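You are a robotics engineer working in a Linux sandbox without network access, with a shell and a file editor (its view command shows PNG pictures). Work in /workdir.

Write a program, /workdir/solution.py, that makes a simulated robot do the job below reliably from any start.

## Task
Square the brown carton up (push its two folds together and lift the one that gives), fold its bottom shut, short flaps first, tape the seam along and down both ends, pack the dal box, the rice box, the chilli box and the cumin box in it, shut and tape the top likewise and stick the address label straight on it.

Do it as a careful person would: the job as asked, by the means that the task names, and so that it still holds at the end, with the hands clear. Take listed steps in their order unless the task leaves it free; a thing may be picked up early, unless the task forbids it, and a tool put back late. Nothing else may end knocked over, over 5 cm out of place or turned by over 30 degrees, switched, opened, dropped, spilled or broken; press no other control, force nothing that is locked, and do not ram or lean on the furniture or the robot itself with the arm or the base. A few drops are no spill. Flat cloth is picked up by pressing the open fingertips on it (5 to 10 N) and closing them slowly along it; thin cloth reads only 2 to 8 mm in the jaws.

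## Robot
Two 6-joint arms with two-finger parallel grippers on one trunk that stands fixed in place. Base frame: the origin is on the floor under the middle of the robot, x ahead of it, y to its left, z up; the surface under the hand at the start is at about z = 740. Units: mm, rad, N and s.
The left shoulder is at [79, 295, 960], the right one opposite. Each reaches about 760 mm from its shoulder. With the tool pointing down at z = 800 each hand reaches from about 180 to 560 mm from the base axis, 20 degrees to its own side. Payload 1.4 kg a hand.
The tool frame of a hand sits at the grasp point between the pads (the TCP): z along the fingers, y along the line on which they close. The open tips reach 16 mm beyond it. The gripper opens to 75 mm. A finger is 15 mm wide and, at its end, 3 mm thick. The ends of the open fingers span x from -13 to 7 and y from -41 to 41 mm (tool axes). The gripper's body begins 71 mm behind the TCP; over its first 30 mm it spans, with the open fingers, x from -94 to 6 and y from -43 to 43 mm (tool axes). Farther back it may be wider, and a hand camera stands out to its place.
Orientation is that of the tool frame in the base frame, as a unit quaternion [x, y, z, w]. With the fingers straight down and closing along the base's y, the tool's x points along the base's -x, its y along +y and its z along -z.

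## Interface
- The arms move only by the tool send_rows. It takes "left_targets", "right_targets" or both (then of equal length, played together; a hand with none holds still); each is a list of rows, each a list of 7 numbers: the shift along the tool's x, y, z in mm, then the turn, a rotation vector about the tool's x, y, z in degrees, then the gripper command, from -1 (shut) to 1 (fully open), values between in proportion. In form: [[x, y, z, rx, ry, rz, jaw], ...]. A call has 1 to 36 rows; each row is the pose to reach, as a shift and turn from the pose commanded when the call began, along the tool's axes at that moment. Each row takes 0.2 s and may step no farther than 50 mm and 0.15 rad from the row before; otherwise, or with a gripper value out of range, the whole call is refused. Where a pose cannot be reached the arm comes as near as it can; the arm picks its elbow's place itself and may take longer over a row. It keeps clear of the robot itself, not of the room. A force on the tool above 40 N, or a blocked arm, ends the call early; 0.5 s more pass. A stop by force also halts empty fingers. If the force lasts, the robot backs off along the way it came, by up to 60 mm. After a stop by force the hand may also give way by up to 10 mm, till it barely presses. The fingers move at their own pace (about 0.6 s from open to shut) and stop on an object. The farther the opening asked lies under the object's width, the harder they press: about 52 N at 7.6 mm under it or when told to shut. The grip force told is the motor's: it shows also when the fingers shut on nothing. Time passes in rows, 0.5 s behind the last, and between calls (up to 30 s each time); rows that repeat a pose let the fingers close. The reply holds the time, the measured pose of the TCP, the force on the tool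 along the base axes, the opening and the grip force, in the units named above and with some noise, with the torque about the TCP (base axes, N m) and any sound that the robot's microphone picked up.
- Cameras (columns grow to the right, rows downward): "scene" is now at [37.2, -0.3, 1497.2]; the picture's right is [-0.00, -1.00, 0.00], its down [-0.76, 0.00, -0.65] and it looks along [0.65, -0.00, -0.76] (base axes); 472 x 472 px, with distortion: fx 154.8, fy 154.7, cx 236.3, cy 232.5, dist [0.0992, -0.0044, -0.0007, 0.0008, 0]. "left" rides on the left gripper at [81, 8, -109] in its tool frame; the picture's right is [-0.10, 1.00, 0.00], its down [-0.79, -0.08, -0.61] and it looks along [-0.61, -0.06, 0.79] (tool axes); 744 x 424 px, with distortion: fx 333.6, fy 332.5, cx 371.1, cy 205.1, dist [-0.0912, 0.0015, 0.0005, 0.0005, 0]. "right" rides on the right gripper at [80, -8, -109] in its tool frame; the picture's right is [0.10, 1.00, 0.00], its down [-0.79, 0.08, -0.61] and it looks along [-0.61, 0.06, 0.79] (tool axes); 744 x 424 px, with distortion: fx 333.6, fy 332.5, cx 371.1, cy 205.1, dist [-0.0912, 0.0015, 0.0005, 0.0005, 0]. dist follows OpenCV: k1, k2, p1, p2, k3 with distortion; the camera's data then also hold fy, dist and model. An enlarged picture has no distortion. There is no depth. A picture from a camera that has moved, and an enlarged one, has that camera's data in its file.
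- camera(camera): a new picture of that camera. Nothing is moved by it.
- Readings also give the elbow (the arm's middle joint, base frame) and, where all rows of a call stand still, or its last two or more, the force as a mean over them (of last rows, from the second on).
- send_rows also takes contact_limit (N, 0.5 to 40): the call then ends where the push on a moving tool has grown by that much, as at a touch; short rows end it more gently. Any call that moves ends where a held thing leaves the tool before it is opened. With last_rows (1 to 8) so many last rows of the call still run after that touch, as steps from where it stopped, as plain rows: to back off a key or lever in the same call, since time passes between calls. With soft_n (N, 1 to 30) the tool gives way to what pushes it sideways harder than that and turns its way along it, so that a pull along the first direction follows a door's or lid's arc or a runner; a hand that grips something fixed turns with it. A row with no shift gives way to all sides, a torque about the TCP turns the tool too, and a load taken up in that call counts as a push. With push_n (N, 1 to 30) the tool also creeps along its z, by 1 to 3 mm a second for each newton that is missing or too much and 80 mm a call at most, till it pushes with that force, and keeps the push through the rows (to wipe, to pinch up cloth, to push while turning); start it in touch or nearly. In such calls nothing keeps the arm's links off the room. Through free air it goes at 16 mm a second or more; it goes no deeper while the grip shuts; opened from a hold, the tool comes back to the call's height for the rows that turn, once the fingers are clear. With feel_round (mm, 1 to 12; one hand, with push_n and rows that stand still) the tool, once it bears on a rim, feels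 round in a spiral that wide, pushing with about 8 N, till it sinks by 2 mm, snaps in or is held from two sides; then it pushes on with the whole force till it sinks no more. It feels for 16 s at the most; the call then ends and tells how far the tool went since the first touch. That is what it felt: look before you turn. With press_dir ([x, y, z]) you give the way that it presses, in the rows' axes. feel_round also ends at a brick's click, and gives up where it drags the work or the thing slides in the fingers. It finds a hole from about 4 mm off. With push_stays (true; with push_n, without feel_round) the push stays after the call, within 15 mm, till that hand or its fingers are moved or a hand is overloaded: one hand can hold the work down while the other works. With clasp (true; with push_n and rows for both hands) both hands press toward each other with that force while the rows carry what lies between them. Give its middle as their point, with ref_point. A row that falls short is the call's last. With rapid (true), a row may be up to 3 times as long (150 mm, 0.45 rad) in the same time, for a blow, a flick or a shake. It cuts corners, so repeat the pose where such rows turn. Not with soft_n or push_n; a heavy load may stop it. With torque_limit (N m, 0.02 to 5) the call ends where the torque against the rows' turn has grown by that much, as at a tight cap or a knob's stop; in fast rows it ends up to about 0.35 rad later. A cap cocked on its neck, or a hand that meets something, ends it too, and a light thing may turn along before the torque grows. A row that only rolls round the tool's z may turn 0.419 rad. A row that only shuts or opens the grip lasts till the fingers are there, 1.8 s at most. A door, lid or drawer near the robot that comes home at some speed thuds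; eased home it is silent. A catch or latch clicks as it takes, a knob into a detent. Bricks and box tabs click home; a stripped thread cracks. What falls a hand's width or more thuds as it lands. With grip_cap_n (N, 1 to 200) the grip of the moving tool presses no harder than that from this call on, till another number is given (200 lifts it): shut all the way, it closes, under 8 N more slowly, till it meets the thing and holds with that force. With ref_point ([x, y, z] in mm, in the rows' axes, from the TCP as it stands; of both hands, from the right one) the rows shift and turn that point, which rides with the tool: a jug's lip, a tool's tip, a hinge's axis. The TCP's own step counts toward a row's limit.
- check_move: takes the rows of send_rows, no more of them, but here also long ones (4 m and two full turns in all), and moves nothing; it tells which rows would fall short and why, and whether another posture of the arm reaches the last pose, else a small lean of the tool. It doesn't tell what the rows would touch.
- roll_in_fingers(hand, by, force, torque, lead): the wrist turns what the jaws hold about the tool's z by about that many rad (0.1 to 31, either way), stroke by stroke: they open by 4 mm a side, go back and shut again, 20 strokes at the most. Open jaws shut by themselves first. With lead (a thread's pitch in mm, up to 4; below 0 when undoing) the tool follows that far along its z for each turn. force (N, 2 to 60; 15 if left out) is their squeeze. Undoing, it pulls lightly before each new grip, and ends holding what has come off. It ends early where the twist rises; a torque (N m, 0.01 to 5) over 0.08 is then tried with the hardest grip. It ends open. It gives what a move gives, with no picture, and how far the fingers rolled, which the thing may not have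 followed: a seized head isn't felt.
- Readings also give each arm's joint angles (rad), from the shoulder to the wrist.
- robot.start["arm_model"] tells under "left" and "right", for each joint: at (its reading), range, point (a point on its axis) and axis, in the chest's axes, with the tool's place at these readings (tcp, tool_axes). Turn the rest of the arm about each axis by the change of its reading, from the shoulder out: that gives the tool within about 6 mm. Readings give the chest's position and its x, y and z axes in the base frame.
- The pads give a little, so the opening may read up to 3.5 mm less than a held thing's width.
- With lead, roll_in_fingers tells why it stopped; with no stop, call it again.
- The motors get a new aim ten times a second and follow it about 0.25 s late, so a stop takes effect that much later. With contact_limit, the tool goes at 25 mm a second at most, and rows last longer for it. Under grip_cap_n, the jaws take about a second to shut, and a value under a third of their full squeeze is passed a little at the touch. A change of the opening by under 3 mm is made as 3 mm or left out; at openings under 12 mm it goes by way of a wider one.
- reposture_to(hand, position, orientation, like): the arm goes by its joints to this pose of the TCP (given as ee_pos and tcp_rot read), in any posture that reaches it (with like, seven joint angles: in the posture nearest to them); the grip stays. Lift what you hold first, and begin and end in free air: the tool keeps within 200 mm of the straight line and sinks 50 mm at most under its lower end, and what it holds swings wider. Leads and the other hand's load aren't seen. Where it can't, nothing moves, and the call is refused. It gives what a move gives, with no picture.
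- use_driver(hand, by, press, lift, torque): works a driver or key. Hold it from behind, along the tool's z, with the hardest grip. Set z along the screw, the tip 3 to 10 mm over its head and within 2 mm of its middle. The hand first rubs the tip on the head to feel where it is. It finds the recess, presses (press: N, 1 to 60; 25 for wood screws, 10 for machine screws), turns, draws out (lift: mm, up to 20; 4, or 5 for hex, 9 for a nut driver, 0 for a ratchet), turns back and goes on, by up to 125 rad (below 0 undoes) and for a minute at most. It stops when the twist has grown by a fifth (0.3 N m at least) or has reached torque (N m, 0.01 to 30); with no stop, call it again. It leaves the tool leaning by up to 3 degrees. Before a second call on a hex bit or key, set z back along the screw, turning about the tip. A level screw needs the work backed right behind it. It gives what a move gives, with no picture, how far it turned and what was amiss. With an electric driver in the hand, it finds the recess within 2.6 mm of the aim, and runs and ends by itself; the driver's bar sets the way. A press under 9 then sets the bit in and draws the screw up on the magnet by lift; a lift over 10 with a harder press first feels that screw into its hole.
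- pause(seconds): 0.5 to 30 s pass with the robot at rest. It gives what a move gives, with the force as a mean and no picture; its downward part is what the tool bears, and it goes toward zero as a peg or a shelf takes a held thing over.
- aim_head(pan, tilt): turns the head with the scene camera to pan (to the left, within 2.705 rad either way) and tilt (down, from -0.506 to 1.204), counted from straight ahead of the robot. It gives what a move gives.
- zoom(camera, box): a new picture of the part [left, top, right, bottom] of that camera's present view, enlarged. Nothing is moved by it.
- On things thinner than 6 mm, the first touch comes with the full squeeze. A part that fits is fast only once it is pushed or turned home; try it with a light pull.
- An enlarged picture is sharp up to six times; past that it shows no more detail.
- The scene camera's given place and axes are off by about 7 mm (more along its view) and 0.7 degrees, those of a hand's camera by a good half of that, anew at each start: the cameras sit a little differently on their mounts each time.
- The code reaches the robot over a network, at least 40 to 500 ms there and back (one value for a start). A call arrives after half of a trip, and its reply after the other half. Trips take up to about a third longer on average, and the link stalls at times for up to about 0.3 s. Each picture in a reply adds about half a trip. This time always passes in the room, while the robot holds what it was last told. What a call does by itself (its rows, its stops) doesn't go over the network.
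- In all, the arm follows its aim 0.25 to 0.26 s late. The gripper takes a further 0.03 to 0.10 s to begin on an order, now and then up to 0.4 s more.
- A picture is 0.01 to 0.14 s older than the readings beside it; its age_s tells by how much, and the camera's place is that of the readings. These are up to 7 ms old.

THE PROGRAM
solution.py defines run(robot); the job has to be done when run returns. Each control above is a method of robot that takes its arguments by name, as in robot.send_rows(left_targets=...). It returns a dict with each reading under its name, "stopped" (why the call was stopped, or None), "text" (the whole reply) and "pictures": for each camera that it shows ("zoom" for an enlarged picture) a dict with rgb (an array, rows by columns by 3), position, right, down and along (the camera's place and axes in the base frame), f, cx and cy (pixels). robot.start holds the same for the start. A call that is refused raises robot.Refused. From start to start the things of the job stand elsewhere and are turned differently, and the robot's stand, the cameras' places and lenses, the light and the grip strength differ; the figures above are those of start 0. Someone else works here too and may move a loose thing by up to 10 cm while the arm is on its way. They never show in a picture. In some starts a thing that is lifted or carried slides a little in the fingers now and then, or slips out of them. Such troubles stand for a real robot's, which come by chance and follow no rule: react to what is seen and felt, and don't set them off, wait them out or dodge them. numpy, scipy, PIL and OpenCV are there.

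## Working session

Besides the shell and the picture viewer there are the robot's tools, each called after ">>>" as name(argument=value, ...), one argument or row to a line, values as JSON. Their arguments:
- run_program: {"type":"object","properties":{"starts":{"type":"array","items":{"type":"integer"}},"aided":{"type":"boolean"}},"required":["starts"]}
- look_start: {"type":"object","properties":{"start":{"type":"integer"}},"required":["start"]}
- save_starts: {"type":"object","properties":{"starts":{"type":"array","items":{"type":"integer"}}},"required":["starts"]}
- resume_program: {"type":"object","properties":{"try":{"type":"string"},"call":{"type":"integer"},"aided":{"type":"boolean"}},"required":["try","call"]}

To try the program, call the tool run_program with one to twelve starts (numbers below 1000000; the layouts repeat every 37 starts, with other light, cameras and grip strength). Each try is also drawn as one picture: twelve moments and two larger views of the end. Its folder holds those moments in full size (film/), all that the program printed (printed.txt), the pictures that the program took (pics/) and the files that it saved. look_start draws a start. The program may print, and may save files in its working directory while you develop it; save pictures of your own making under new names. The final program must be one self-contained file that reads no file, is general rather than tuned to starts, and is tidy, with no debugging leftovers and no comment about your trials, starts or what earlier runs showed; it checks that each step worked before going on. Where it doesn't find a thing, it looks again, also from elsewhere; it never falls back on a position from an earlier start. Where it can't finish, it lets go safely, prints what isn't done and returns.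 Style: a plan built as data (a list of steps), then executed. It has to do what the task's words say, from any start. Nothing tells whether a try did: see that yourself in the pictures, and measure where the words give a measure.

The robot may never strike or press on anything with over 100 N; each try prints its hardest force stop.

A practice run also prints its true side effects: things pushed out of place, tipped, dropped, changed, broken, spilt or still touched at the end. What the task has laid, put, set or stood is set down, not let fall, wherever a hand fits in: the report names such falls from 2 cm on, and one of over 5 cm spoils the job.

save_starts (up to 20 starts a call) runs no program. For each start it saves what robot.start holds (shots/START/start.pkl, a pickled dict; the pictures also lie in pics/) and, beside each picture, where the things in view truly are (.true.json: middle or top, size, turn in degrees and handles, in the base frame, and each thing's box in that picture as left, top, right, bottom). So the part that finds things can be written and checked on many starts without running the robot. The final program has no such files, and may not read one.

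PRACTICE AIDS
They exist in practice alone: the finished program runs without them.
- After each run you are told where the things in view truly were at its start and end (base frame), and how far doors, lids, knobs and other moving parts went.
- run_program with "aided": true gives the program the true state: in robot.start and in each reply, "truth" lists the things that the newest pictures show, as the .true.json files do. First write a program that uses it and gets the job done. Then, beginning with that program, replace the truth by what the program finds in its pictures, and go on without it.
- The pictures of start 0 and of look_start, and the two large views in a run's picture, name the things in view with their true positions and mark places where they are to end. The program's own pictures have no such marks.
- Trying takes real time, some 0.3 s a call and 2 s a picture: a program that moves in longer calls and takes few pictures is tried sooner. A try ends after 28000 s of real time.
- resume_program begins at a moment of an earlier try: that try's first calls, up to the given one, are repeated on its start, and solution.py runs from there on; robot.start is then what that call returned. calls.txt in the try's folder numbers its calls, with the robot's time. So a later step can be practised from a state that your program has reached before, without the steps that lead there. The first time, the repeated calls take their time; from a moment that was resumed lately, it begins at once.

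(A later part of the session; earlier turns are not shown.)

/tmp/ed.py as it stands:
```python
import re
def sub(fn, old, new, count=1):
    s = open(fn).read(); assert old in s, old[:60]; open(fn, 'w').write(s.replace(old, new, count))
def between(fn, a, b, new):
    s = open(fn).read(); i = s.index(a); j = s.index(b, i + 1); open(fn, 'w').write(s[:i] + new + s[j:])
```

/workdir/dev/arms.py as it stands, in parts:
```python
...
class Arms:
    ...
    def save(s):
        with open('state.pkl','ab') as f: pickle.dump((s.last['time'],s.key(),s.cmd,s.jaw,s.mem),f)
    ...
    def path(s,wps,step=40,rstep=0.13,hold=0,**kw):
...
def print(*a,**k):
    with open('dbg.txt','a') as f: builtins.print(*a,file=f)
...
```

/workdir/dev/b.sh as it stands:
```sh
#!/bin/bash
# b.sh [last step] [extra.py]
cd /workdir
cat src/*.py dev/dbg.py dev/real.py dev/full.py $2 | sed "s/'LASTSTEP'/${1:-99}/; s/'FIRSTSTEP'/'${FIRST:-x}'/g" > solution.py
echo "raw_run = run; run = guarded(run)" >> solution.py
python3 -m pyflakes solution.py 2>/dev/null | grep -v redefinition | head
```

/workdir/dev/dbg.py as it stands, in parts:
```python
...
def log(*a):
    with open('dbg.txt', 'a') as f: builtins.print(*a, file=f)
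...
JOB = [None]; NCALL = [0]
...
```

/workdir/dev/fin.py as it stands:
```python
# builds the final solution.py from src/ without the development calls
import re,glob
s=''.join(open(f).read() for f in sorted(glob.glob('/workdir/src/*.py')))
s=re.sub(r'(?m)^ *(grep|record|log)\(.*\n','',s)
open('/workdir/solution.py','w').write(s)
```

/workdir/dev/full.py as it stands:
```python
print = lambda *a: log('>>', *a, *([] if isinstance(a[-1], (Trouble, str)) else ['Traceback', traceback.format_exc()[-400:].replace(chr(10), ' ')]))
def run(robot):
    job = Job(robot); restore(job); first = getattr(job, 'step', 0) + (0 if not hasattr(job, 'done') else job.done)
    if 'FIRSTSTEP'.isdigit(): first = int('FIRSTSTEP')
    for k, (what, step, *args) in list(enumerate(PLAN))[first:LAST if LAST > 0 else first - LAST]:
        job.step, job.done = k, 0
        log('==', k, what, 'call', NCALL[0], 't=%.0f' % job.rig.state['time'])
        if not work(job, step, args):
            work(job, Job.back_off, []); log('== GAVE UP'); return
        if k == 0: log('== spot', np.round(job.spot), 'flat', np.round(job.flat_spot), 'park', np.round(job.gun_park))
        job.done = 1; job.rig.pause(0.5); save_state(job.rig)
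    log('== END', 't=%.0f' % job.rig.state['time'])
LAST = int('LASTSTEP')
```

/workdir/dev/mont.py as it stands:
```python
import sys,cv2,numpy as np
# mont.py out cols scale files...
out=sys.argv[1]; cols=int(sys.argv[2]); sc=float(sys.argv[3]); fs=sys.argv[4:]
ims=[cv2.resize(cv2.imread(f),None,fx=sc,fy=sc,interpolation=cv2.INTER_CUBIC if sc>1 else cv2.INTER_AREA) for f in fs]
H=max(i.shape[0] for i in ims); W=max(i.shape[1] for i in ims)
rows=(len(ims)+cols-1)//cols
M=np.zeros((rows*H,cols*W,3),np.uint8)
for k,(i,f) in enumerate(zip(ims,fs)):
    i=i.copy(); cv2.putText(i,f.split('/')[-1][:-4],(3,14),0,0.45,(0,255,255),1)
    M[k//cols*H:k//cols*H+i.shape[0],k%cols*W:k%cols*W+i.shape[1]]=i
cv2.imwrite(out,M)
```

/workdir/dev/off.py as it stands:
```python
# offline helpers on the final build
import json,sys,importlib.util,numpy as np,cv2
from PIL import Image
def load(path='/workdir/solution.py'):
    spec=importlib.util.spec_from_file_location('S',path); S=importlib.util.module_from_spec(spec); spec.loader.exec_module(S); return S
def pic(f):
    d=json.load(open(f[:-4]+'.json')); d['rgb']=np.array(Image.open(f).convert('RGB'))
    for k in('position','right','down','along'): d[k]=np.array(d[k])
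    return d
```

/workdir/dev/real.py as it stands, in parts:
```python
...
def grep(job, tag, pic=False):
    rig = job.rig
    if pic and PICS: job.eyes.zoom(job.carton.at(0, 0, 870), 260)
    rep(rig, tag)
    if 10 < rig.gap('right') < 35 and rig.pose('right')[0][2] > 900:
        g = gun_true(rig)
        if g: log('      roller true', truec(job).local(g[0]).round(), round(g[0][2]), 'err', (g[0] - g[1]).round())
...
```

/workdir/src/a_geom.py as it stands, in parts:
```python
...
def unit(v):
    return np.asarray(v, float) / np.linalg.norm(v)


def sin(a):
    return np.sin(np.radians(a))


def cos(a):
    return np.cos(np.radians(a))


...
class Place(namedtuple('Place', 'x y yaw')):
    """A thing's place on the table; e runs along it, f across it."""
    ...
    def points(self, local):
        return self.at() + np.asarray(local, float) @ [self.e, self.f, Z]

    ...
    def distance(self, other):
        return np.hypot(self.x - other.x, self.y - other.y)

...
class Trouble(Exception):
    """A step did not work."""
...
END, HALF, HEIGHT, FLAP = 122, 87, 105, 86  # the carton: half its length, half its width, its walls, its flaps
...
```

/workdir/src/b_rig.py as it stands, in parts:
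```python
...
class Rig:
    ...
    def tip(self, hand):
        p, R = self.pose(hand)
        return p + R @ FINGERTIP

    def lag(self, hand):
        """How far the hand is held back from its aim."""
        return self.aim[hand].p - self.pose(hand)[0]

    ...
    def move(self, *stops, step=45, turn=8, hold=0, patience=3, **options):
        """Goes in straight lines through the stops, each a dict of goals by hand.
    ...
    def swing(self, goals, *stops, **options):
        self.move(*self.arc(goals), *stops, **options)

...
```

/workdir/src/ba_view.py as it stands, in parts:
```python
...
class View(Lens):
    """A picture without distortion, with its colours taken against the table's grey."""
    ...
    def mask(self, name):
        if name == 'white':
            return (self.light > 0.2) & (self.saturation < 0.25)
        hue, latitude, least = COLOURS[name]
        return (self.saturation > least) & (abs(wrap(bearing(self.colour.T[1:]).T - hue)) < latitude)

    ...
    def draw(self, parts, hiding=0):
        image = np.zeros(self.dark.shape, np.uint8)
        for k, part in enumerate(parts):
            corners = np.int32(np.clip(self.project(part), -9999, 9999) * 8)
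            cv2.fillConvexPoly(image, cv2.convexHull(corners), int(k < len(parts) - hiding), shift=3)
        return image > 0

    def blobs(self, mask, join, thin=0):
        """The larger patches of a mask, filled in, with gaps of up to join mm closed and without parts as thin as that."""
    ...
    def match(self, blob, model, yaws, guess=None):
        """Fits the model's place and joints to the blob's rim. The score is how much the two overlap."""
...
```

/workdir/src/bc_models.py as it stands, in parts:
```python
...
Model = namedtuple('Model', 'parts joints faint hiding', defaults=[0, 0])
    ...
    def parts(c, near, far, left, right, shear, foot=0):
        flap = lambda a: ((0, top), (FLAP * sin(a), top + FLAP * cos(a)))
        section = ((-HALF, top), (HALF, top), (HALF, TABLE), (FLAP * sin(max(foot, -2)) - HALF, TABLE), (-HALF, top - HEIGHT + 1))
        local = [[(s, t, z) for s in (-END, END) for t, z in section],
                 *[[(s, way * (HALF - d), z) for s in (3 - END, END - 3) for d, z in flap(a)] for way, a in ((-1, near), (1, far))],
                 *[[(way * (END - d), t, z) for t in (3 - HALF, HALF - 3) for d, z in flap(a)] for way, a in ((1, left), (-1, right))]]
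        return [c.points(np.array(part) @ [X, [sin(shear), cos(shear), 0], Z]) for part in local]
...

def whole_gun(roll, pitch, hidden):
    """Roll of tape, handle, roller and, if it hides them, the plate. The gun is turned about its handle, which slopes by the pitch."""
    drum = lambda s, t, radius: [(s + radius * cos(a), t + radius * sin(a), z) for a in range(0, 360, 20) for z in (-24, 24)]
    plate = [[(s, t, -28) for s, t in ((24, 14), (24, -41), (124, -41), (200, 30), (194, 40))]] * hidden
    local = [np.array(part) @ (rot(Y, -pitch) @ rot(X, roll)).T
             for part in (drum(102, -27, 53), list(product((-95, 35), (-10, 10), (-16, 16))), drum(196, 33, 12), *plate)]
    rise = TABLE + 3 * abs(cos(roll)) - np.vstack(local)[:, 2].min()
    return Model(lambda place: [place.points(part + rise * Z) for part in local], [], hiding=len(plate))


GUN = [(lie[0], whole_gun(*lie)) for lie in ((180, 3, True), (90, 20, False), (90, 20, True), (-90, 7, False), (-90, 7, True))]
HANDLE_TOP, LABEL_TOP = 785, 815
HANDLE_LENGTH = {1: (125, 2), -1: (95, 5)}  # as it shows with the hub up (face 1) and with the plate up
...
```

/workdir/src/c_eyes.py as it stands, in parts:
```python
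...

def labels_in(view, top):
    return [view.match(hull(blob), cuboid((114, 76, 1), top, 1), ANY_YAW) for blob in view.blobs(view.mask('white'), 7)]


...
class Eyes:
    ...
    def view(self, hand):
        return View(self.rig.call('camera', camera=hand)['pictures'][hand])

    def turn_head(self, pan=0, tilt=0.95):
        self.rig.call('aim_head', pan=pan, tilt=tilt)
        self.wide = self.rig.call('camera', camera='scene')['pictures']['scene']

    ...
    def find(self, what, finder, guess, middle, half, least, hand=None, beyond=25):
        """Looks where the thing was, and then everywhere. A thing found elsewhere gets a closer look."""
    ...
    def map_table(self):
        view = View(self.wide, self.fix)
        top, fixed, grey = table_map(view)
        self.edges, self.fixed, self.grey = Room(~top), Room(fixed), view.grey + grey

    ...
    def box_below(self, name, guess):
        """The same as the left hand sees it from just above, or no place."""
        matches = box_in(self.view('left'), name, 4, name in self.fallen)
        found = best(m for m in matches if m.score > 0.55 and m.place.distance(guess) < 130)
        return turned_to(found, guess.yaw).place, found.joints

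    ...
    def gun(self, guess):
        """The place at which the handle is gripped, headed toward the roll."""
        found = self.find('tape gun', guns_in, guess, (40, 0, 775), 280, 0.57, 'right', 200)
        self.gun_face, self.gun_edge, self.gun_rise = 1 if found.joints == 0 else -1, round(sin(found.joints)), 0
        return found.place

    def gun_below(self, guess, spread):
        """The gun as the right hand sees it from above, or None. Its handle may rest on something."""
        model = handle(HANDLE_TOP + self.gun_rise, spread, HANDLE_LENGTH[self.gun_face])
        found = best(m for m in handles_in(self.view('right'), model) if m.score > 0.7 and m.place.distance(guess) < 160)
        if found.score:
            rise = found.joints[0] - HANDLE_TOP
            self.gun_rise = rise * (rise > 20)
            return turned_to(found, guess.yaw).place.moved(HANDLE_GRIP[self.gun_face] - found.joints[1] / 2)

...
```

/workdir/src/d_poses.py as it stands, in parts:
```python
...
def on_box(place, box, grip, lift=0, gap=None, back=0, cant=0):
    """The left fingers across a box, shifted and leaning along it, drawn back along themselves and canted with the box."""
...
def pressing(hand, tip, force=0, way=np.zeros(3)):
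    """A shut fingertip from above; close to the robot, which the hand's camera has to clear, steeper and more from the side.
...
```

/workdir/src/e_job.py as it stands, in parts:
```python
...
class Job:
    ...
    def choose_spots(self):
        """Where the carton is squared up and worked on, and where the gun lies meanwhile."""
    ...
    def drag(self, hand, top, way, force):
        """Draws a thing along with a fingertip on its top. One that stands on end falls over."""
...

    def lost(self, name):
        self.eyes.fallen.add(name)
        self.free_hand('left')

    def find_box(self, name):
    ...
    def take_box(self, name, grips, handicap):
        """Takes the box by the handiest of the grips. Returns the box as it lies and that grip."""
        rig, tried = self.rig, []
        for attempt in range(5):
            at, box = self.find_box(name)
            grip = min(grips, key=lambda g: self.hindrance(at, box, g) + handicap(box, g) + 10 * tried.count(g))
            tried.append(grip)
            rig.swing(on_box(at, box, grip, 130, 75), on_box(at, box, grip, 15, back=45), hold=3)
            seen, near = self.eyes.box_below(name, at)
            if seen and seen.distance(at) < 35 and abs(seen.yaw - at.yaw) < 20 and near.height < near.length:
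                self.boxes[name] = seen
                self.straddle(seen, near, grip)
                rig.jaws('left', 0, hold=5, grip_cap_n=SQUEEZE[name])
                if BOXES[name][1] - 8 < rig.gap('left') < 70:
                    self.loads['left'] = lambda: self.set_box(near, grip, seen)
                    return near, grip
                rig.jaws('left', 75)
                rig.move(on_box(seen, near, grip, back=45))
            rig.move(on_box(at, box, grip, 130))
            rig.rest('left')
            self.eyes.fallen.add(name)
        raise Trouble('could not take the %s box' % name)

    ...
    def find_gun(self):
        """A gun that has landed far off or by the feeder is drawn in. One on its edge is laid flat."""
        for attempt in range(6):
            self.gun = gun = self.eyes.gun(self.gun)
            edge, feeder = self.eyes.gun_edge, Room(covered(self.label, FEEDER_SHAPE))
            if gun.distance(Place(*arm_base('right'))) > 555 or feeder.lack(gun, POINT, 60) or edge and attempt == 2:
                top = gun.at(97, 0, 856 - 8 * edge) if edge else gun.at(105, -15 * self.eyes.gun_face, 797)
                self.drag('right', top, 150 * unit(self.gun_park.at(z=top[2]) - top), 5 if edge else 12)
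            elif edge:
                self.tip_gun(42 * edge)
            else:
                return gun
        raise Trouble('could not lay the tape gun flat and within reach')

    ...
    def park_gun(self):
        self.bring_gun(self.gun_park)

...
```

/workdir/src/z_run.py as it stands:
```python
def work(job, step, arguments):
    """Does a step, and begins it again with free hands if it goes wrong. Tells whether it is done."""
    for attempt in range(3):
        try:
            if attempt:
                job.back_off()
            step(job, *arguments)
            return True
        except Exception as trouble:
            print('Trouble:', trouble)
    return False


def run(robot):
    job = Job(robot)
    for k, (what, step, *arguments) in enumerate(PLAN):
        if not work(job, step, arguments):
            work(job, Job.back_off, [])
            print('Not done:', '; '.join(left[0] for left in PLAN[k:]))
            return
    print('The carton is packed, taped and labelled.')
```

```bash
cd /workdir && cat > /tmp/e6.py <<'EOF'
exec(open('dev/ed.py').read())
f='src/bc_models.py'
sub(f, """def whole_gun(roll, pitch, hidden):
""", """def drum(s, t, radius):
    return np.array([(s + radius * cos(a), t + radius * sin(a), z) for a in range(0, 360, 20) for z in (-24, 24)])


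def whole_gun(roll, pitch, hidden):
""")
sub(f, """    drum = lambda s, t, radius: [(s + radius * cos(a), t + radius * sin(a), z) for a in range(0, 360, 20) for z in (-24, 24)]
""", "")
sub(f, """HANDLE_TOP, LABEL_TOP""", """TAPE_ROLL = Model(lambda place: [place.points(drum(0, 0, 53) + 780 * Z)], [])
HANDLE_TOP, LABEL_TOP""")
f='src/c_eyes.py'
sub(f, """def labels_in(view, top):
""", """def rolls_in(view):
    \"\"\"Rolls of tape on a red hub, which the gun's plate may partly hide.\"\"\"
    rolls = map(hull, view.blobs(view.mask('orange'), 70))
    return [view.match(blob, TAPE_ROLL, [0]) for blob in rolls if view.mask('red')[blob].mean() > 0.03]


def labels_in(view, top):
""")
sub(f, """    def gun_below(self, guess, spread):
""", """    def tape_roll(self, guess):
        return self.find('tape gun', rolls_in, guess, (40, 0, 775), 280, 0.45, 'right', 100).place

    def gun_below(self, guess, spread):
""")
f='src/e_job.py'
sub(f, """        \"\"\"A gun that has landed far off or by the feeder is drawn in. One on its edge is laid flat.\"\"\"
        for attempt in range(6):
            self.gun = gun = self.eyes.gun(self.gun)
""", """        \"\"\"A gun that has landed far off, by the feeder or propped on something is drawn in. One on its edge is laid flat.\"\"\"
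        draw_in = lambda top, force: self.drag('right', top, 150 * unit(self.gun_park.at(z=top[2]) - top), force)
        for attempt in range(6):
            try:
                self.gun = gun = self.eyes.gun(self.gun)
            except Trouble:
                draw_in(self.feel_top('right', self.eyes.tape_roll(self.gun)), 10)
                continue
""")
sub(f, """                self.drag('right', top, 150 * unit(self.gun_park.at(z=top[2]) - top), 5 if edge else 12)
""", """                draw_in(top, 5 if edge else 12)
""")
sub(f, """    def lost(self, name):
""", """    def feel_top(self, hand, place):
        \"\"\"Lowers a fingertip till it meets what lies at the place. Returns that point.\"\"\"
        rig = self.rig
        rig.swing(pressing(hand, place.at(z=960)), pressing(hand, place.at(z=880)))
        for z in range(868, 765, -12):
            rig.move(pressing(hand, place.at(z=z)), step=6, hold=1)
            grep(self, 'feel top')
            if rig.lag(hand)[2] < -9:
                break
        return place.at(z=rig.tip(hand)[2])

    def lost(self, name):
""")
between(f, """            rig.swing(on_box(at, box, grip, 130, 75), on_box(at, box, grip, 15, back=45), hold=3)
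""", """                self.boxes[name] = seen
""", """            rig.swing(on_box(at, box, grip, 130, 75))
            seen, near = self.spot_box(at, box, grip)
            if seen:
""")
sub(f, """            self.eyes.fallen.add(name)
        raise Trouble('could not take the %s box' % name)
""", """            if attempt:
                self.eyes.fallen.add(name)
        raise Trouble('could not take the %s box' % name)

    def spot_box(self, at, box, grip):
        \"\"\"The place and size of the box as the hand sees it from just over the grip. The place is None unless two looks agree.\"\"\"
        for look in range(2):
            self.rig.move(on_box(at, box, grip, 15, back=45), hold=3)
            seen, box = self.eyes.box_below(box.name, at)
            if not seen or box.height > box.length or seen.distance(at) > 70 or abs(seen.yaw - at.yaw) > 45:
                break
            if seen.distance(at) < 35 and abs(seen.yaw - at.yaw) < 20:
                return seen, box
            at = seen
        return None, box
""")
EOF
python3 /tmp/e6.py; python3 dev/fin.py; sed -n '/def take_box/,/def spot_box/p' src/e_job.py; cat > /tmp/g.py <<'EOF'
import sys,glob; sys.path.insert(0,'dev')
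exec(open('dev/off.py').read())
globals().update(vars(load()))
fs=['runs/131_start155/pics/%s.png'%n for n in ('395_zoom','396_zoom','397_zoom','398_zoom','401_zoom','408_zoom','414_right')]+sorted(glob.glob('runs/119_start123/pics/*_zoom.png'),key=lambda f:int(f.split('/')[-1].split('_')[0]))[-3:]+['runs/131_start148/pics/72%d_zoom.png'%k for k in (1,2,3)]
for f in fs:
    v=View(pic(f)); print(f[5:],[(round(float(m.score),2),m.place and np.round(m.place[:2]).tolist()) for m in rolls_in(v)])
EOF
python3 /tmp/g.py;  grep -n "camera\|zoom" runs/131_start155/calls.txt | sed -n '/ 6[5-9][0-9]\.\| 7[0-2][0-9]\./p' | tr '\n' ';' | cut -c1-700
```

```text
    def take_box(self, name, grips, handicap):
        """Takes the box by the handiest of the grips. Returns the box as it lies and that grip."""
        rig, tried = self.rig, []
        for attempt in range(5):
            at, box = self.find_box(name)
            grip = min(grips, key=lambda g: self.hindrance(at, box, g) + handicap(box, g) + 10 * tried.count(g))
            tried.append(grip)
            rig.swing(on_box(at, box, grip, 130, 75))
            seen, near = self.spot_box(at, box, grip)
            if seen:
                self.boxes[name] = seen
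                self.straddle(seen, near, grip)
                rig.jaws('left', 0, hold=5, grip_cap_n=SQUEEZE[name])
                if BOXES[name][1] - 8 < rig.gap('left') < 70:
                    self.loads['left'] = lambda: self.set_box(near, grip, seen)
                    return near, grip
                rig.jaws('left', 75)
                rig.move(on_box(seen, near, grip, back=45))
            rig.move(on_box(at, box, grip, 130))
            rig.rest('left')
            if attempt:
                self.eyes.fallen.add(name)
        raise Trouble('could not take the %s box' % name)

    def spot_box(self, at, box, grip):
131_start155/pics/395_zoom.png [(0.35, [536.0, -529.0])]
131_start155/pics/396_zoom.png [(0.36, [536.0, -529.0])]
131_start155/pics/397_zoom.png []
131_start155/pics/398_zoom.png []
131_start155/pics/401_zoom.png []
131_start155/pics/408_zoom.png [(0.43, [548.0, -541.0])]
131_start155/pics/414_right.png [(0.0, None)]
119_start123/pics/652_zoom.png []
119_start123/pics/655_zoom.png [(0.72, [562.0, -373.0])]
119_start123/pics/663_zoom.png [(0.74, [565.0, -375.0])]
131_start148/pics/721_zoom.png [(0.67, [396.0, -556.0])]
131_start148/pics/722_zoom.png []
131_start148/pics/723_zoom.png []
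265:265 661.7 s zoom;266:266 665.0 s zoom;268:268 672.5 s camera;270:270 674.7 s camera;274:274 680.5 s zoom;280:280 696.0 s zoom;281:281 699.3 s zoom;282:282 699.5 s zoom;283:283 700.1 s zoom;284:284 700.3 s zoom;285:285 700.5 s zoom;287:287 703.0 s camera;288:288 703.2 s zoom;289:289 703.4 s zoom;290:290 703.6 s zoom;292:292 705.5 s camera;294:294 707.9 s camera;295:295 708.2 s zoom;296:296 708.4 s zoom;297:297 708.6 s zoom;299:299 710.4 s camera;301:301 713.9 s camera;303:303 717.2 s camera;305:305 719.9 s camera;
```

```bash
cd /workdir && cat > /tmp/g.py <<'EOF'
import sys,glob; sys.path.insert(0,'dev')
exec(open('dev/off.py').read())
globals().update(vars(load()))
ims=[]
for f in ('runs/131_start155/pics/395_zoom.png','runs/131_start155/pics/408_zoom.png'):
    p=pic(f); v=View(p); im=p['rgb'].copy()
    im[v.mask('orange')]=(0,255,0)
    for b in map(hull,v.blobs(v.mask('orange'),70)):
        cv2.drawContours(im,cv2.findContours(np.uint8(b),0,1)[0],-1,(0,0,255),1)
    for m in rolls_in(v):
        cv2.drawContours(im,cv2.findContours(np.uint8(v.draw(TAPE_ROLL.parts(m.place))),0,1)[0],-1,(255,255,255),1)
    ims.append(cv2.resize(im[:240,100:420],None,fx=2,fy=2))
Image.fromarray(np.hstack(ims)).save('v/a.png')
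EOF
python3 /tmp/g.py
```

```text
(no output)
```

View /workdir/v/a.png

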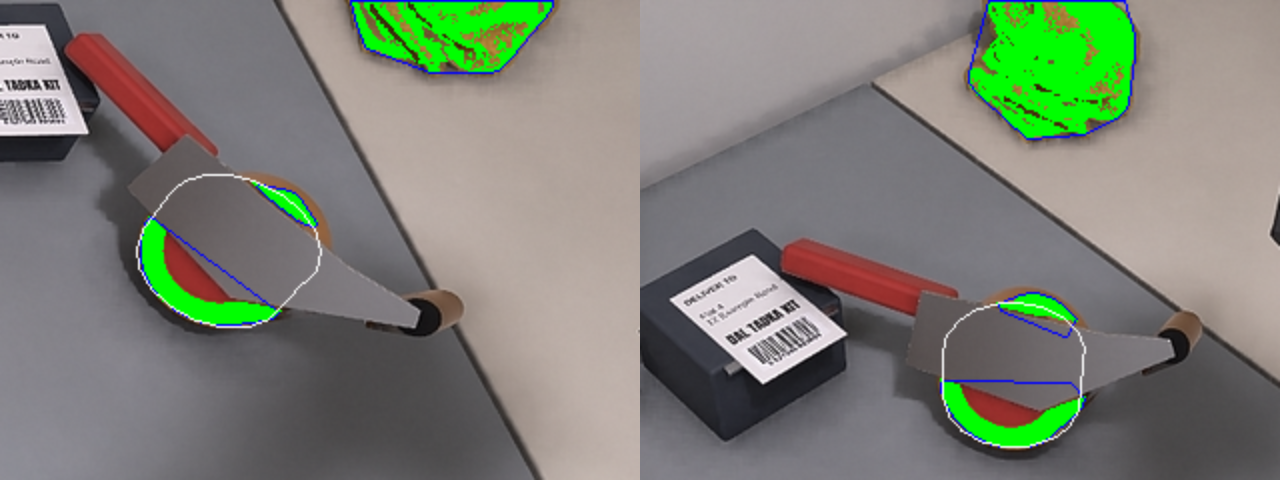

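```bash
cd /workdir && sed -i "s/rolls_in, guess, (40, 0, 775), 280, 0.45/rolls_in, guess, (40, 0, 775), 280, 0.3/" src/c_eyes.py && cat > /tmp/x.py <<'EOF'
def run(robot):
    job = Job(robot); JOB[0] = job; E = job.eyes
    E.turn_head(); E.map_table()
    job.carton = job.spot = Place(449, 24, 93); job.label = Place(659, -410, 0); job.gun = Place(400, -500, -80)
    job.gun_home = Place(385, -488, 12); job.gun_park = Place(380, -460, -100)
    job.choose_spots(); log('park', np.round(job.gun_park))
    log('found', np.round(job.find_gun()), E.gun_face)
    job.park_gun(); log('== END')
EOF
dev/b.sh 99 /tmp/x.py; sed -n 274,281p runs/131_start155/calls.txt | tr '\n' ';'
```

```text
274 680.5 s zoom;275 685.3 s send_rows;276 689.4 s send_rows;277 691.3 s send_rows;278 692.1 s send_rows;279 695.8 s send_rows;280 696.0 s zoom;281 699.3 s zoom;
```

>>> resume_program(
  try="131_start155",
  call=279,
  aided=true,
)

```text
start 155: the program ran to its end; ended at 824 s after 71 calls; force stops 0; side effects: kit carton back bottom is still touched; kit carton front bottom is still touched; picture: runs/132_start155/film.png
truly, at the start (base frame, mm): brown carton middle [455.0, 3.0, 742.0], turned -85.0 degrees; dal box middle [325.0, 212.0, 773.0], turned 136.0 degrees; brown carton inside top [411.0, -1.0, 828.0], turned -85.0 degrees; rice box middle [560.0, 304.0, 773.0], turned 102.0 degrees; chilli box middle [635.0, 34.0, 770.0], turned -93.0 degrees; cumin box middle [468.0, 210.0, 770.0], turned 0.0 degrees; address label middle [659.0, -410.0, 815.0], turned -89.0 degrees; brown carton back bottom flap middle [378.0, -175.0, 752.0], turned to 0.0 degrees (shut 90.0, open 0.0); brown carton front bottom flap middle [362.0, -6.0, 742.0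], turned to 0.0 degrees (shut 90.0, open 0.0); brown carton back wall middle [471.0, -166.0, 752.0], turned to 178.0 degrees (shut 90.0, open 0.0); brown carton left bottom flap middle [362.0, 30.0, 749.0], turned to 0.0 degrees (shut 90.0, open 0.0); brown carton left wall middle [452.0, 38.0, 749.0], turned to 2.0 degrees (shut 90.0, open 0.0); brown carton back top flap middle [565.0, -157.0, 752.0], turned to 0.0 degrees (shut 90.0, open 0.0); brown carton front top flap middle [549.0, 12.0, 742.0], turned to 0.0 degrees (shut 90.0, open 0.0); brown carton left top flap middle [541.0, 47.0, 749.0], turned to 0.0 degrees (shut 90.0, open 0.0); red tape gun middle [436.0, -494.0, 769.0], turned 12.0 degrees
truly, at the end (base frame, mm): brown carton middle [535.0, 28.0, 876.0], turned 93.0 degrees; dal box middle [593.0, 377.0, 773.0], turned 92.0 degrees; brown carton inside top [449.0, 24.0, 921.0], turned 93.0 degrees; rice box middle [387.0, 420.0, 773.0], turned -178.0 degrees; chilli box middle [499.0, 421.0, 770.0], turned -178.0 degrees; cumin box middle [281.0, 398.0, 770.0], turned -88.0 degrees; address label middle [659.0, -410.0, 815.0], turned -89.0 degrees; brown carton back bottom flap middle [405.0, 27.0, 927.0], turned to 90.1 degrees (shut 90.0, open 0.0); brown carton front bottom flap middle [492.0, 26.0, 927.0], turned to 90.1 degrees (shut 90.0, open 0.0); brown carton back wall middle [362.0, 25.0, 876.0], turned to 92.1 degrees (shut 90.0, open 0.0); brown carton left bottom flap middle [454.0, -52.0, 922.0], turned to 91.1 degrees (shut 90.0, open 0.0); brown carton back top flap middle [362.0, 25.0, 783.0], turned to 0.4 degrees (shut 90.0, open 0.0); brown carton left wall middle [454.0, -95.0, 876.0], turned to 87.9 degrees (shut 90.0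, open 0.0); brown carton left top flap middle [454.0, -95.0, 787.0], turned to -0.0 degrees (shut 90.0, open 0.0); red tape gun middle [591.0, -550.0, 789.0], turned 147.0 degrees; leaflet middle [798.0, -113.0, 873.0], turned -86.0 degrees
truly, parts that move: brown carton back bottom flap turns from 90 (shut) to 0 (open) degrees: 0 at the start, -0.8 to 90.3 on the way, 90.1 at the end; brown carton front bottom flap turns from 90 (shut) to 0 (open) degrees: 0 at the start, -0.3 to 90.3 on the way, 90.1 at the end; brown carton back wall turns from 90 (shut) to 0 (open) degrees: 178 at the start, 45 to 178 on the way, 92.1 at the end; brown carton left bottom flap turns from 90 (shut) to 0 (open) degrees: 0 at the start, 0 to 150.2 on the way, 91.1 at the end; brown carton left wall turns from 90 (shut) to 0 (open) degrees: 2 at the start, 2 to 135 on the way, 87.9 at the end; brown carton back top flap turns from 90 (shut) to 0 (open) degrees: 0 at the start, -2.4 to 3.2 on the way, 0.4 at the end; brown carton front top flap turns from 90 (shut) to 0 (open) degrees: 0 at the start, -0.2 to 5.5 on the way, 1 at the end; brown carton left top flap turns from 90 (shut) to 0 (open) degrees: 0 at the start, 0 to 0 on the way, -0 at the end
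```

```bash
cd /workdir; cat runs/132_start155/dbg.txt | sed 's/l tip[^|]*| //' | cut -c1-150; ls runs/132_start155/pics | grep png | tail -22 | tr '\n' ' '
```

```text
park [ 360. -500. -106.]
   search 0 775 right
   search 1 775 right
   search 2 775 right
   search 3 775 right
   moved tape gun [ 400 -500  -80] [ 535. -528.   10.]
feel top t=728 r tip[ 536 -531  873] e[ 1 -2  5] F[0 0 0] g0 i:([449,24,921],93,None)
feel top t=730 r tip[ 537 -531  862] e[ 1 -2  6] F[0 1 1] g0 i:([449,24,921],93,None)
feel top t=731 r tip[ 537 -531  851] e[ 1 -2  7] F[0 0 1] g0 i:([449,24,921],93,None)
feel top t=732 r tip[ 542 -533  844] e[ 6 -4 11] F[0 0 2] g0 i:([449,24,921],93,None)
   moved tape gun [ 400 -500  -80] [ 613. -495.  161.]
 ~~~~~~~~~~~~^^   File "solution.py", line 1345, in find_gun     raise Trouble('could not lay the tape gun flat and within reach') <run_path>.Trouble:
333_scene.png 334_zoom.png 335_zoom.png 336_zoom.png 338_scene.png 340_scene.png 341_zoom.png 342_zoom.png 343_zoom.png 345_scene.png 347_right.png 349_right.png 351_right.png 353_zoom.png 354_zoom.png 365_zoom.png 367_zoom.png 373_zoom.png 379_zoom.png 386_zoom.png 392_zoom.png 398_scene.png 
```

```bash
cd /workdir && ls && ls runs | tail -20 && wc -l src/*.py && ls runs/132_start155/pics | tail -40
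```

```text
dev
final_119.py
final_131.py
pics
runs
shots
solution.py
src
src_bak1
src_bak10
src_bak11
src_bak12
src_bak13
src_bak14
src_bak15
src_bak16
src_bak2
src_bak3
src_bak4
src_bak5
src_bak6
src_bak7
src_bak8
src_bak9
start0
tools_list.py
v
127_start146
127_start168
127_start57
127_start94
128_start135
129_start143
130_start143
131_start148
131_start149
131_start150
131_start151
131_start152
131_start153
131_start154
131_start155
131_start156
131_start157
131_start158
131_start159
132_start155
   166 src/a_geom.py
   101 src/b_rig.py
   135 src/ba_view.py
    58 src/bb_table.py
    73 src/bc_models.py
   243 src/c_eyes.py
   235 src/d_poses.py
   988 src/e_job.py
    23 src/z_run.py
  2022 total
335_zoom.json
335_zoom.png
336_zoom.json
336_zoom.png
338_scene.json
338_scene.png
340_scene.json
340_scene.png
341_zoom.json
341_zoom.png
342_zoom.json
342_zoom.png
343_zoom.json
343_zoom.png
345_scene.json
345_scene.png
347_right.json
347_right.png
349_right.json
349_right.png
351_right.json
351_right.png
353_zoom.json
353_zoom.png
354_zoom.json
354_zoom.png
365_zoom.json
365_zoom.png
367_zoom.json
367_zoom.png
373_zoom.json
373_zoom.png
379_zoom.json
379_zoom.png
386_zoom.json
386_zoom.png
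392_zoom.json
392_zoom.png
398_scene.json
398_scene.png
```

```bash
cd /workdir && diff -r src_bak16 src; cat /tmp/x.py; cat dev/b.sh; cat dev/fin.py
```

```text
diff -r src_bak16/a_geom.py src/a_geom.py
3a4
> from contextlib import suppress
diff -r src_bak16/bc_models.py src/bc_models.py
55a56,59
> def drum(s, t, radius):
>     return np.array([(s + radius * cos(a), t + radius * sin(a), z) for a in range(0, 360, 20) for z in (-24, 24)])
> 
> 
58d61
<     drum = lambda s, t, radius: [(s + radius * cos(a), t + radius * sin(a), z) for a in range(0, 360, 20) for z in (-24, 24)]
66a70
> TAPE_ROLL = Model(lambda place: [place.points(drum(0, 0, 53) + 780 * Z)], [])
diff -r src_bak16/c_eyes.py src/c_eyes.py
58a59,64
> def rolls_in(view):
>     """Rolls of tape on a red hub, which the gun's plate may partly hide."""
>     rolls = map(hull, view.blobs(view.mask('orange'), 70))
>     return [view.match(blob, TAPE_ROLL, [0]) for blob in rolls if view.mask('red')[blob].mean() > 0.03]
> 
> 
180a187,189
> 
>     def tape_roll(self, guess):
>         return self.find('tape gun', rolls_in, guess, (40, 0, 775), 280, 0.3, 'right', 100).place
diff -r src_bak16/e_job.py src/e_job.py
54c54
<         self.gun = self.gun_home = self.gun_park = self.label = None
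---
>         self.gun = self.gun_home = self.gun_park = self.label = self.label_height = None
163a164,174
>     def feel_top(self, hand, place):
>         """Lowers a fingertip till it meets what lies at the place. Returns that point."""
>         rig = self.rig
>         rig.swing(pressing(hand, place.at(z=960)), pressing(hand, place.at(z=880)))
>         for z in range(868, 765, -12):
>             rig.move(pressing(hand, place.at(z=z)), step=6, hold=1)
>             grep(self, 'feel top')
>             if rig.lag(hand)[2] < -9:
>                 break
>         return place.at(z=rig.tip(hand)[2])
> 
191,193c202,204
<             rig.swing(on_box(at, box, grip, 130, 75), on_box(at, box, grip, 15, back=45), hold=3)
<             seen, near = self.eyes.box_below(name, at)
<             if seen and seen.distance(at) < 35 and abs(seen.yaw - at.yaw) < 20 and near.height < near.length:
---
>             rig.swing(on_box(at, box, grip, 130, 75))
>             seen, near = self.spot_box(at, box, grip)
>             if seen:
204c215,216
<             self.eyes.fallen.add(name)
---
>             if attempt:
>                 self.eyes.fallen.add(name)
206a219,230
>     def spot_box(self, at, box, grip):
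>         """The place and size of the box as the hand sees it from just over the grip. The place is None unless two looks agree."""
>         for look in range(2):
>             self.rig.move(on_box(at, box, grip, 15, back=45), hold=3)
>             seen, box = self.eyes.box_below(box.name, at)
>             if not seen or box.height > box.length or seen.distance(at) > 70 or abs(seen.yaw - at.yaw) > 45:
>                 break
>             if seen.distance(at) < 35 and abs(seen.yaw - at.yaw) < 20:
>                 return seen, box
>             at = seen
>         return None, box
> 
294c318,319
<         """A gun that has landed far off or by the feeder is drawn in. One on its edge is laid flat."""
---
>         """A gun that has landed far off, by the feeder or propped on something is drawn in. One on its edge is laid flat."""
>         draw_in = lambda top, force: self.drag('right', top, 150 * unit(self.gun_park.at(z=top[2]) - top), force)
296c321,325
<             self.gun = gun = self.eyes.gun(self.gun)
---
>             try:
>                 self.gun = gun = self.eyes.gun(self.gun)
>             except Trouble:
>                 draw_in(self.feel_top('right', self.eyes.tape_roll(self.gun)), 10)
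>                 continue
300c329
<                 self.drag('right', top, 150 * unit(self.gun_park.at(z=top[2]) - top), 5 if edge else 12)
---
>                 draw_in(top, 5 if edge else 12)
870,875c899,908
<         rig.swing(on_label(label, -110, 890, 0), on_label(label, -10, 860))
<         rig.move(on_label(label, -10, LABEL_TOP + 5), on_label(label, -10, LABEL_TOP + 5, force=4), step=6, hold=2)
<         grep(self, 'dispenser')
<         z = np.clip(rig.tip('right')[2] - 7, LABEL_TOP - 20, LABEL_TOP + 25)
<         rig.move(on_label(label, -10, z + 35), on_label(label, -90, z + 35), on_label(label, -90, z + 5, 44), step=20, hold=1)
<         for s in (-38, -45, -52):
---
>         rig.swing(on_label(label, -110, 890, 0))
>         if not self.label_height:
>             rig.move(on_label(label, -10, 860))
>             rig.move(on_label(label, -10, LABEL_TOP + 5), on_label(label, -10, LABEL_TOP + 5, force=4), step=6, hold=2)
>             grep(self, 'dispenser')
>             self.label_height = z = np.clip(rig.tip('right')[2] - 7, LABEL_TOP - 20, LABEL_TOP + 25)
>             rig.move(on_label(label, -10, z + 35), on_label(label, -90, z + 35), step=20)
>         z = self.label_height
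>         rig.move(on_label(label, -90, z + 5, 44), step=20, hold=1)
>         for s in (-38, -45, -52, -59):
877c910,911
<             rig.jaws('right', 0)
---
>             with suppress(Trouble):
>                 rig.jaws('right', 0, hold=7, grip_cap_n=14)
883a918
>         rig.jaws('right', 0, grip_cap_n=200)
def run(robot):
    job = Job(robot); JOB[0] = job; E = job.eyes
    E.turn_head(); E.map_table()
    job.carton = job.spot = Place(449, 24, 93); job.label = Place(659, -410, 0); job.gun = Place(400, -500, -80)
    job.gun_home = Place(385, -488, 12); job.gun_park = Place(380, -460, -100)
    job.choose_spots(); log('park', np.round(job.gun_park))
    log('found', np.round(job.find_gun()), E.gun_face)
    job.park_gun(); log('== END')
#!/bin/bash
# b.sh [last step] [extra.py]
cd /workdir
cat src/*.py dev/dbg.py dev/real.py dev/full.py $2 | sed "s/'LASTSTEP'/${1:-99}/; s/'FIRSTSTEP'/'${FIRST:-x}'/g" > solution.py
echo "raw_run = run; run = guarded(run)" >> solution.py
python3 -m pyflakes solution.py 2>/dev/null | grep -v redefinition | head
# builds the final solution.py from src/ without the development calls
import re,glob
s=''.join(open(f).read() for f in sorted(glob.glob('/workdir/src/*.py')))
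s=re.sub(r'(?m)^ *(grep|record|log)\(.*\n','',s)
open('/workdir/solution.py','w').write(s)
```

```bash
cd /workdir && P=runs/132_start155/pics; python3 dev/mont.py v/a.png 3 0.6 $P/336_zoom.png $P/354_zoom.png $P/365_zoom.png $P/373_zoom.png $P/379_zoom.png $P/392_zoom.png; cat runs/132_start155/dbg.txt | tail -60; sed -n 140,182p src/e_job.py; sed -n 290,380p src/e_job.py
```

```text
park [ 360. -500. -106.]
   search 0 775 right
   search 1 775 right
   search 2 775 right
   search 3 775 right
   moved tape gun [ 400 -500  -80] [ 535. -528.   10.]
feel top t=728 l tip[448  80 933] e[0 0 0] F[1 0 2] g70 | r tip[ 536 -531  873] e[ 1 -2  5] F[0 0 0] g0 i:([449,24,921],93,None)
feel top t=730 l tip[448  80 933] e[0 0 0] F[0 0 2] g70 | r tip[ 537 -531  862] e[ 1 -2  6] F[0 1 1] g0 i:([449,24,921],93,None)
feel top t=731 l tip[448  80 933] e[0 0 0] F[0 1 1] g70 | r tip[ 537 -531  851] e[ 1 -2  7] F[0 0 1] g0 i:([449,24,921],93,None)
feel top t=732 l tip[448  80 933] e[0 0 0] F[0 0 2] g70 | r tip[ 542 -533  844] e[ 6 -4 11] F[0 0 2] g0 i:([449,24,921],93,None)
   moved tape gun [ 400 -500  -80] [ 613. -495.  161.]
 ~~~~~~~~~~~~^^   File "solution.py", line 1345, in find_gun     raise Trouble('could not lay the tape gun flat and within reach') <run_path>.Trouble: could not lay the tape gun flat and within reach 
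        """A place for the box outside the zone, which leaves the way to the boxes that lie far off open."""
        shape = box_shape(name)
        shoulder = Place(*arm_base('left'))
        taken = [covered(p.toward(shoulder._replace(yaw=p.yaw), part), box_shape(n))
                 for n, p in self.boxes.items() if n != name for part in {0, 0.14 * (p.distance(shoulder) > 570)}]
        others = Room(np.any([self.eyes.edges.free < 0] + taken, 0))
        places = [Place(x, y, yaw) for x in range(240, 741, 20) for y in range(100, 681, 20) for yaw in (0, 45, 90, 135)]
        cost = lambda p: (9 * self.eyes.fixed.lack(p, shape, 40) + 9 * others.lack(p, shape, 28) + 9 * zone.lack(p, shape, 12)
                          + self.eyes.edges.lack(p, POINT, 125) / 2 + max(0, abs(np.hypot(p.x - 60, p.y - 300) - 370) - 100) / 2
                          + 4 * max(0, np.hypot(p.x - 60, p.y - 300) - 590) + p.distance(self.boxes[name]) / 20)
        handy = lambda p, grips: min(self.hindrance(p, Box(name, *BOXES[name]), grip) for grip in grips)
        return min(sorted(places, key=cost)[:120], key=lambda p: cost(p) + 3 * handy(p, CARRYING_GRIPS) + min(handy(p, packing_grips(name)), 40))

    # -- the boxes

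    def drag(self, hand, top, way, force):
        """Draws a thing along with a fingertip on its top. One that stands on end falls over."""
        rig = self.rig
        rig.swing(pressing(hand, top + 110 * Z), pressing(hand, top + 25 * Z))
        rig.move(pressing(hand, top), pressing(hand, top, force), step=8, hold=1)
        rig.move(*[pressing(hand, top + k * way, force) for k in (0.3, 0.6, 1)], step=12, hold=2)
        rig.move(pressing(hand, top + way), pressing(hand, top + way + 110 * Z), step=20)
        rig.rest(hand)

    def feel_top(self, hand, place):
        """Lowers a fingertip till it meets what lies at the place. Returns that point."""
        rig = self.rig
        rig.swing(pressing(hand, place.at(z=960)), pressing(hand, place.at(z=880)))
        for z in range(868, 765, -12):
            rig.move(pressing(hand, place.at(z=z)), step=6, hold=1)
            grep(self, 'feel top')
            if rig.lag(hand)[2] < -9:
                break
        return place.at(z=rig.tip(hand)[2])

    def lost(self, name):
        self.eyes.fallen.add(name)
        self.free_hand('left')

    def find_box(self, name):
        for attempt in range(3):
            at, box = self.eyes.box(name, self.boxes[name])
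            self.boxes[name] = at
        self.carry(on_box(at, box, grip, 50), on_box(at, box, grip, 120), step=25)
        rig.swing(beside(125), beside(255))
        c, width = self.look('open'), rig.gap('left')
        over = lambda *how: over_slot(c, box, *how)
        rig.swing(over(250, 0.3, 0.65), over(200, 0.3, 0.65), hold=1)
        self.carry(over(160, 0.3, 0.65), over(110, 0.6, 0.95), step=15)
        for across, along in ((0.9, 1), (0.55, 0.9), (1.3, 1), (0.9, 1.15)):
            rig.move(over(95, across, along), over(42, across, along), step=12, hold=2)
            grep(self, 'half')
            if rig.lag('left')[2] > -13:
                break
            rig.move(over(95, across, along), step=15)
        else:
            rig.move(over(160, 0.3, 0.65), over(250, 0.3, 0.65), step=20)
            rig.swing(beside(255), beside(125))
            self.set_box(box, grip, at)
            return False
        across = max(across, 1.15)
        self.carry(over(25, across), over(0, across), step=8, hold=2)
        grep(self, 'in')
        rig.jaws('left', min(75, width + 11))
        del self.loads['left']
        rig.move(over(40, across), over(70, across), over(130, 0.5, 0.75), over(200, 0.3, 0.65), step=20)
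        return True

    # -- the gun

    def find_gun(self):
        """A gun that has landed far off, by the feeder or propped on something is drawn in. One on its edge is laid flat."""
        draw_in = lambda top, force: self.drag('right', top, 150 * unit(self.gun_park.at(z=top[2]) - top), force)
        for attempt in range(6):
            try:
                self.gun = gun = self.eyes.gun(self.gun)
            except Trouble:
                draw_in(self.feel_top('right', self.eyes.tape_roll(self.gun)), 10)
                continue
            edge, feeder = self.eyes.gun_edge, Room(covered(self.label, FEEDER_SHAPE))
            if gun.distance(Place(*arm_base('right'))) > 555 or feeder.lack(gun, POINT, 60) or edge and attempt == 2:
                top = gun.at(97, 0, 856 - 8 * edge) if edge else gun.at(105, -15 * self.eyes.gun_face, 797)
                draw_in(top, 5 if edge else 12)
            elif edge:
                self.tip_gun(42 * edge)
            else:
                return gun
        raise Trouble('could not lay the tape gun flat and within reach')

    def tip_gun(self, angle):
        """Takes the end of the handle and leans the gun over: so that its hub comes up, if the wrist allows that."""
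        rig = self.rig
        on = lambda taping, *how, **more: on_gun(self.gun.moved(-55 if taping else -30), taping, *how, **more)
        ways = {(way, lean): min(margin(on(way)), margin(on(way, 15, lean=lean))) for way in (True, False) for lean in (angle, -angle)}
        taping, angle = max(ways, key=lambda way: (way[1] == angle and ways[way] > 4, ways[way]))
        rig.swing(on(taping, 170, gap=75), on(taping, 50))
        rig.move(on(taping), step=15, hold=2)
        rig.jaws('right', 0, grip_cap_n=200)
        rig.move(on(taping, 15, lean=angle), turn=5, hold=1)
        rig.jaws('right', 75)
        rig.move(on(taping, 70, lean=angle / 2), on(taping, 170), step=20)
        rig.rest('right')

    def take_gun(self, taping):
        rig, eyes = self.rig, self.eyes
        over = lambda lift, *how, **more: on_gun(self.gun, taping, lift + eyes.gun_rise, *how, **more)
        for attempt in range(3):
            rig.swing(over(170, gap=70), over(120), hold=3)
            self.gun = eyes.gun_below(self.gun, 12) or self.gun
            rig.move(over(70), step=25, hold=3)
            seen = eyes.gun_below(self.gun, 4)
            if seen:
                short_of_plate = (12 + 6 * attempt) * (eyes.gun_face < 0 and not taping)
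                self.gun = seen.moved(-short_of_plate)
                rig.move(over(45), over(0), step=15, hold=2)
                rig.jaws('right', 0, grip_cap_n=200)
                if 15 < rig.gap('right') < 32:
                    self.loads['right'] = lambda: self.lay_gun(self.gun_park, taping)
                    rig.move(over(40, True), step=15)
                    return
                rig.jaws('right', 70)
            rig.move(over(130))
            rig.rest('right')
            self.find_gun()
        raise Trouble('could not take the tape gun')

    def lay_gun(self, place, taping):
        self.rig.swing(on_gun(place, taping, 100, True), on_gun(place, taping, 30, True))
        self.gun = place
        self.rig.move(on_gun(place, taping, 0, True), on_gun(place, taping), step=10, hold=1)
        self.free_hand('right')

    def bring_gun(self, place, within=30):
        """Has the gun lie at the place, by way of its parking place if one grip can't do it."""
```

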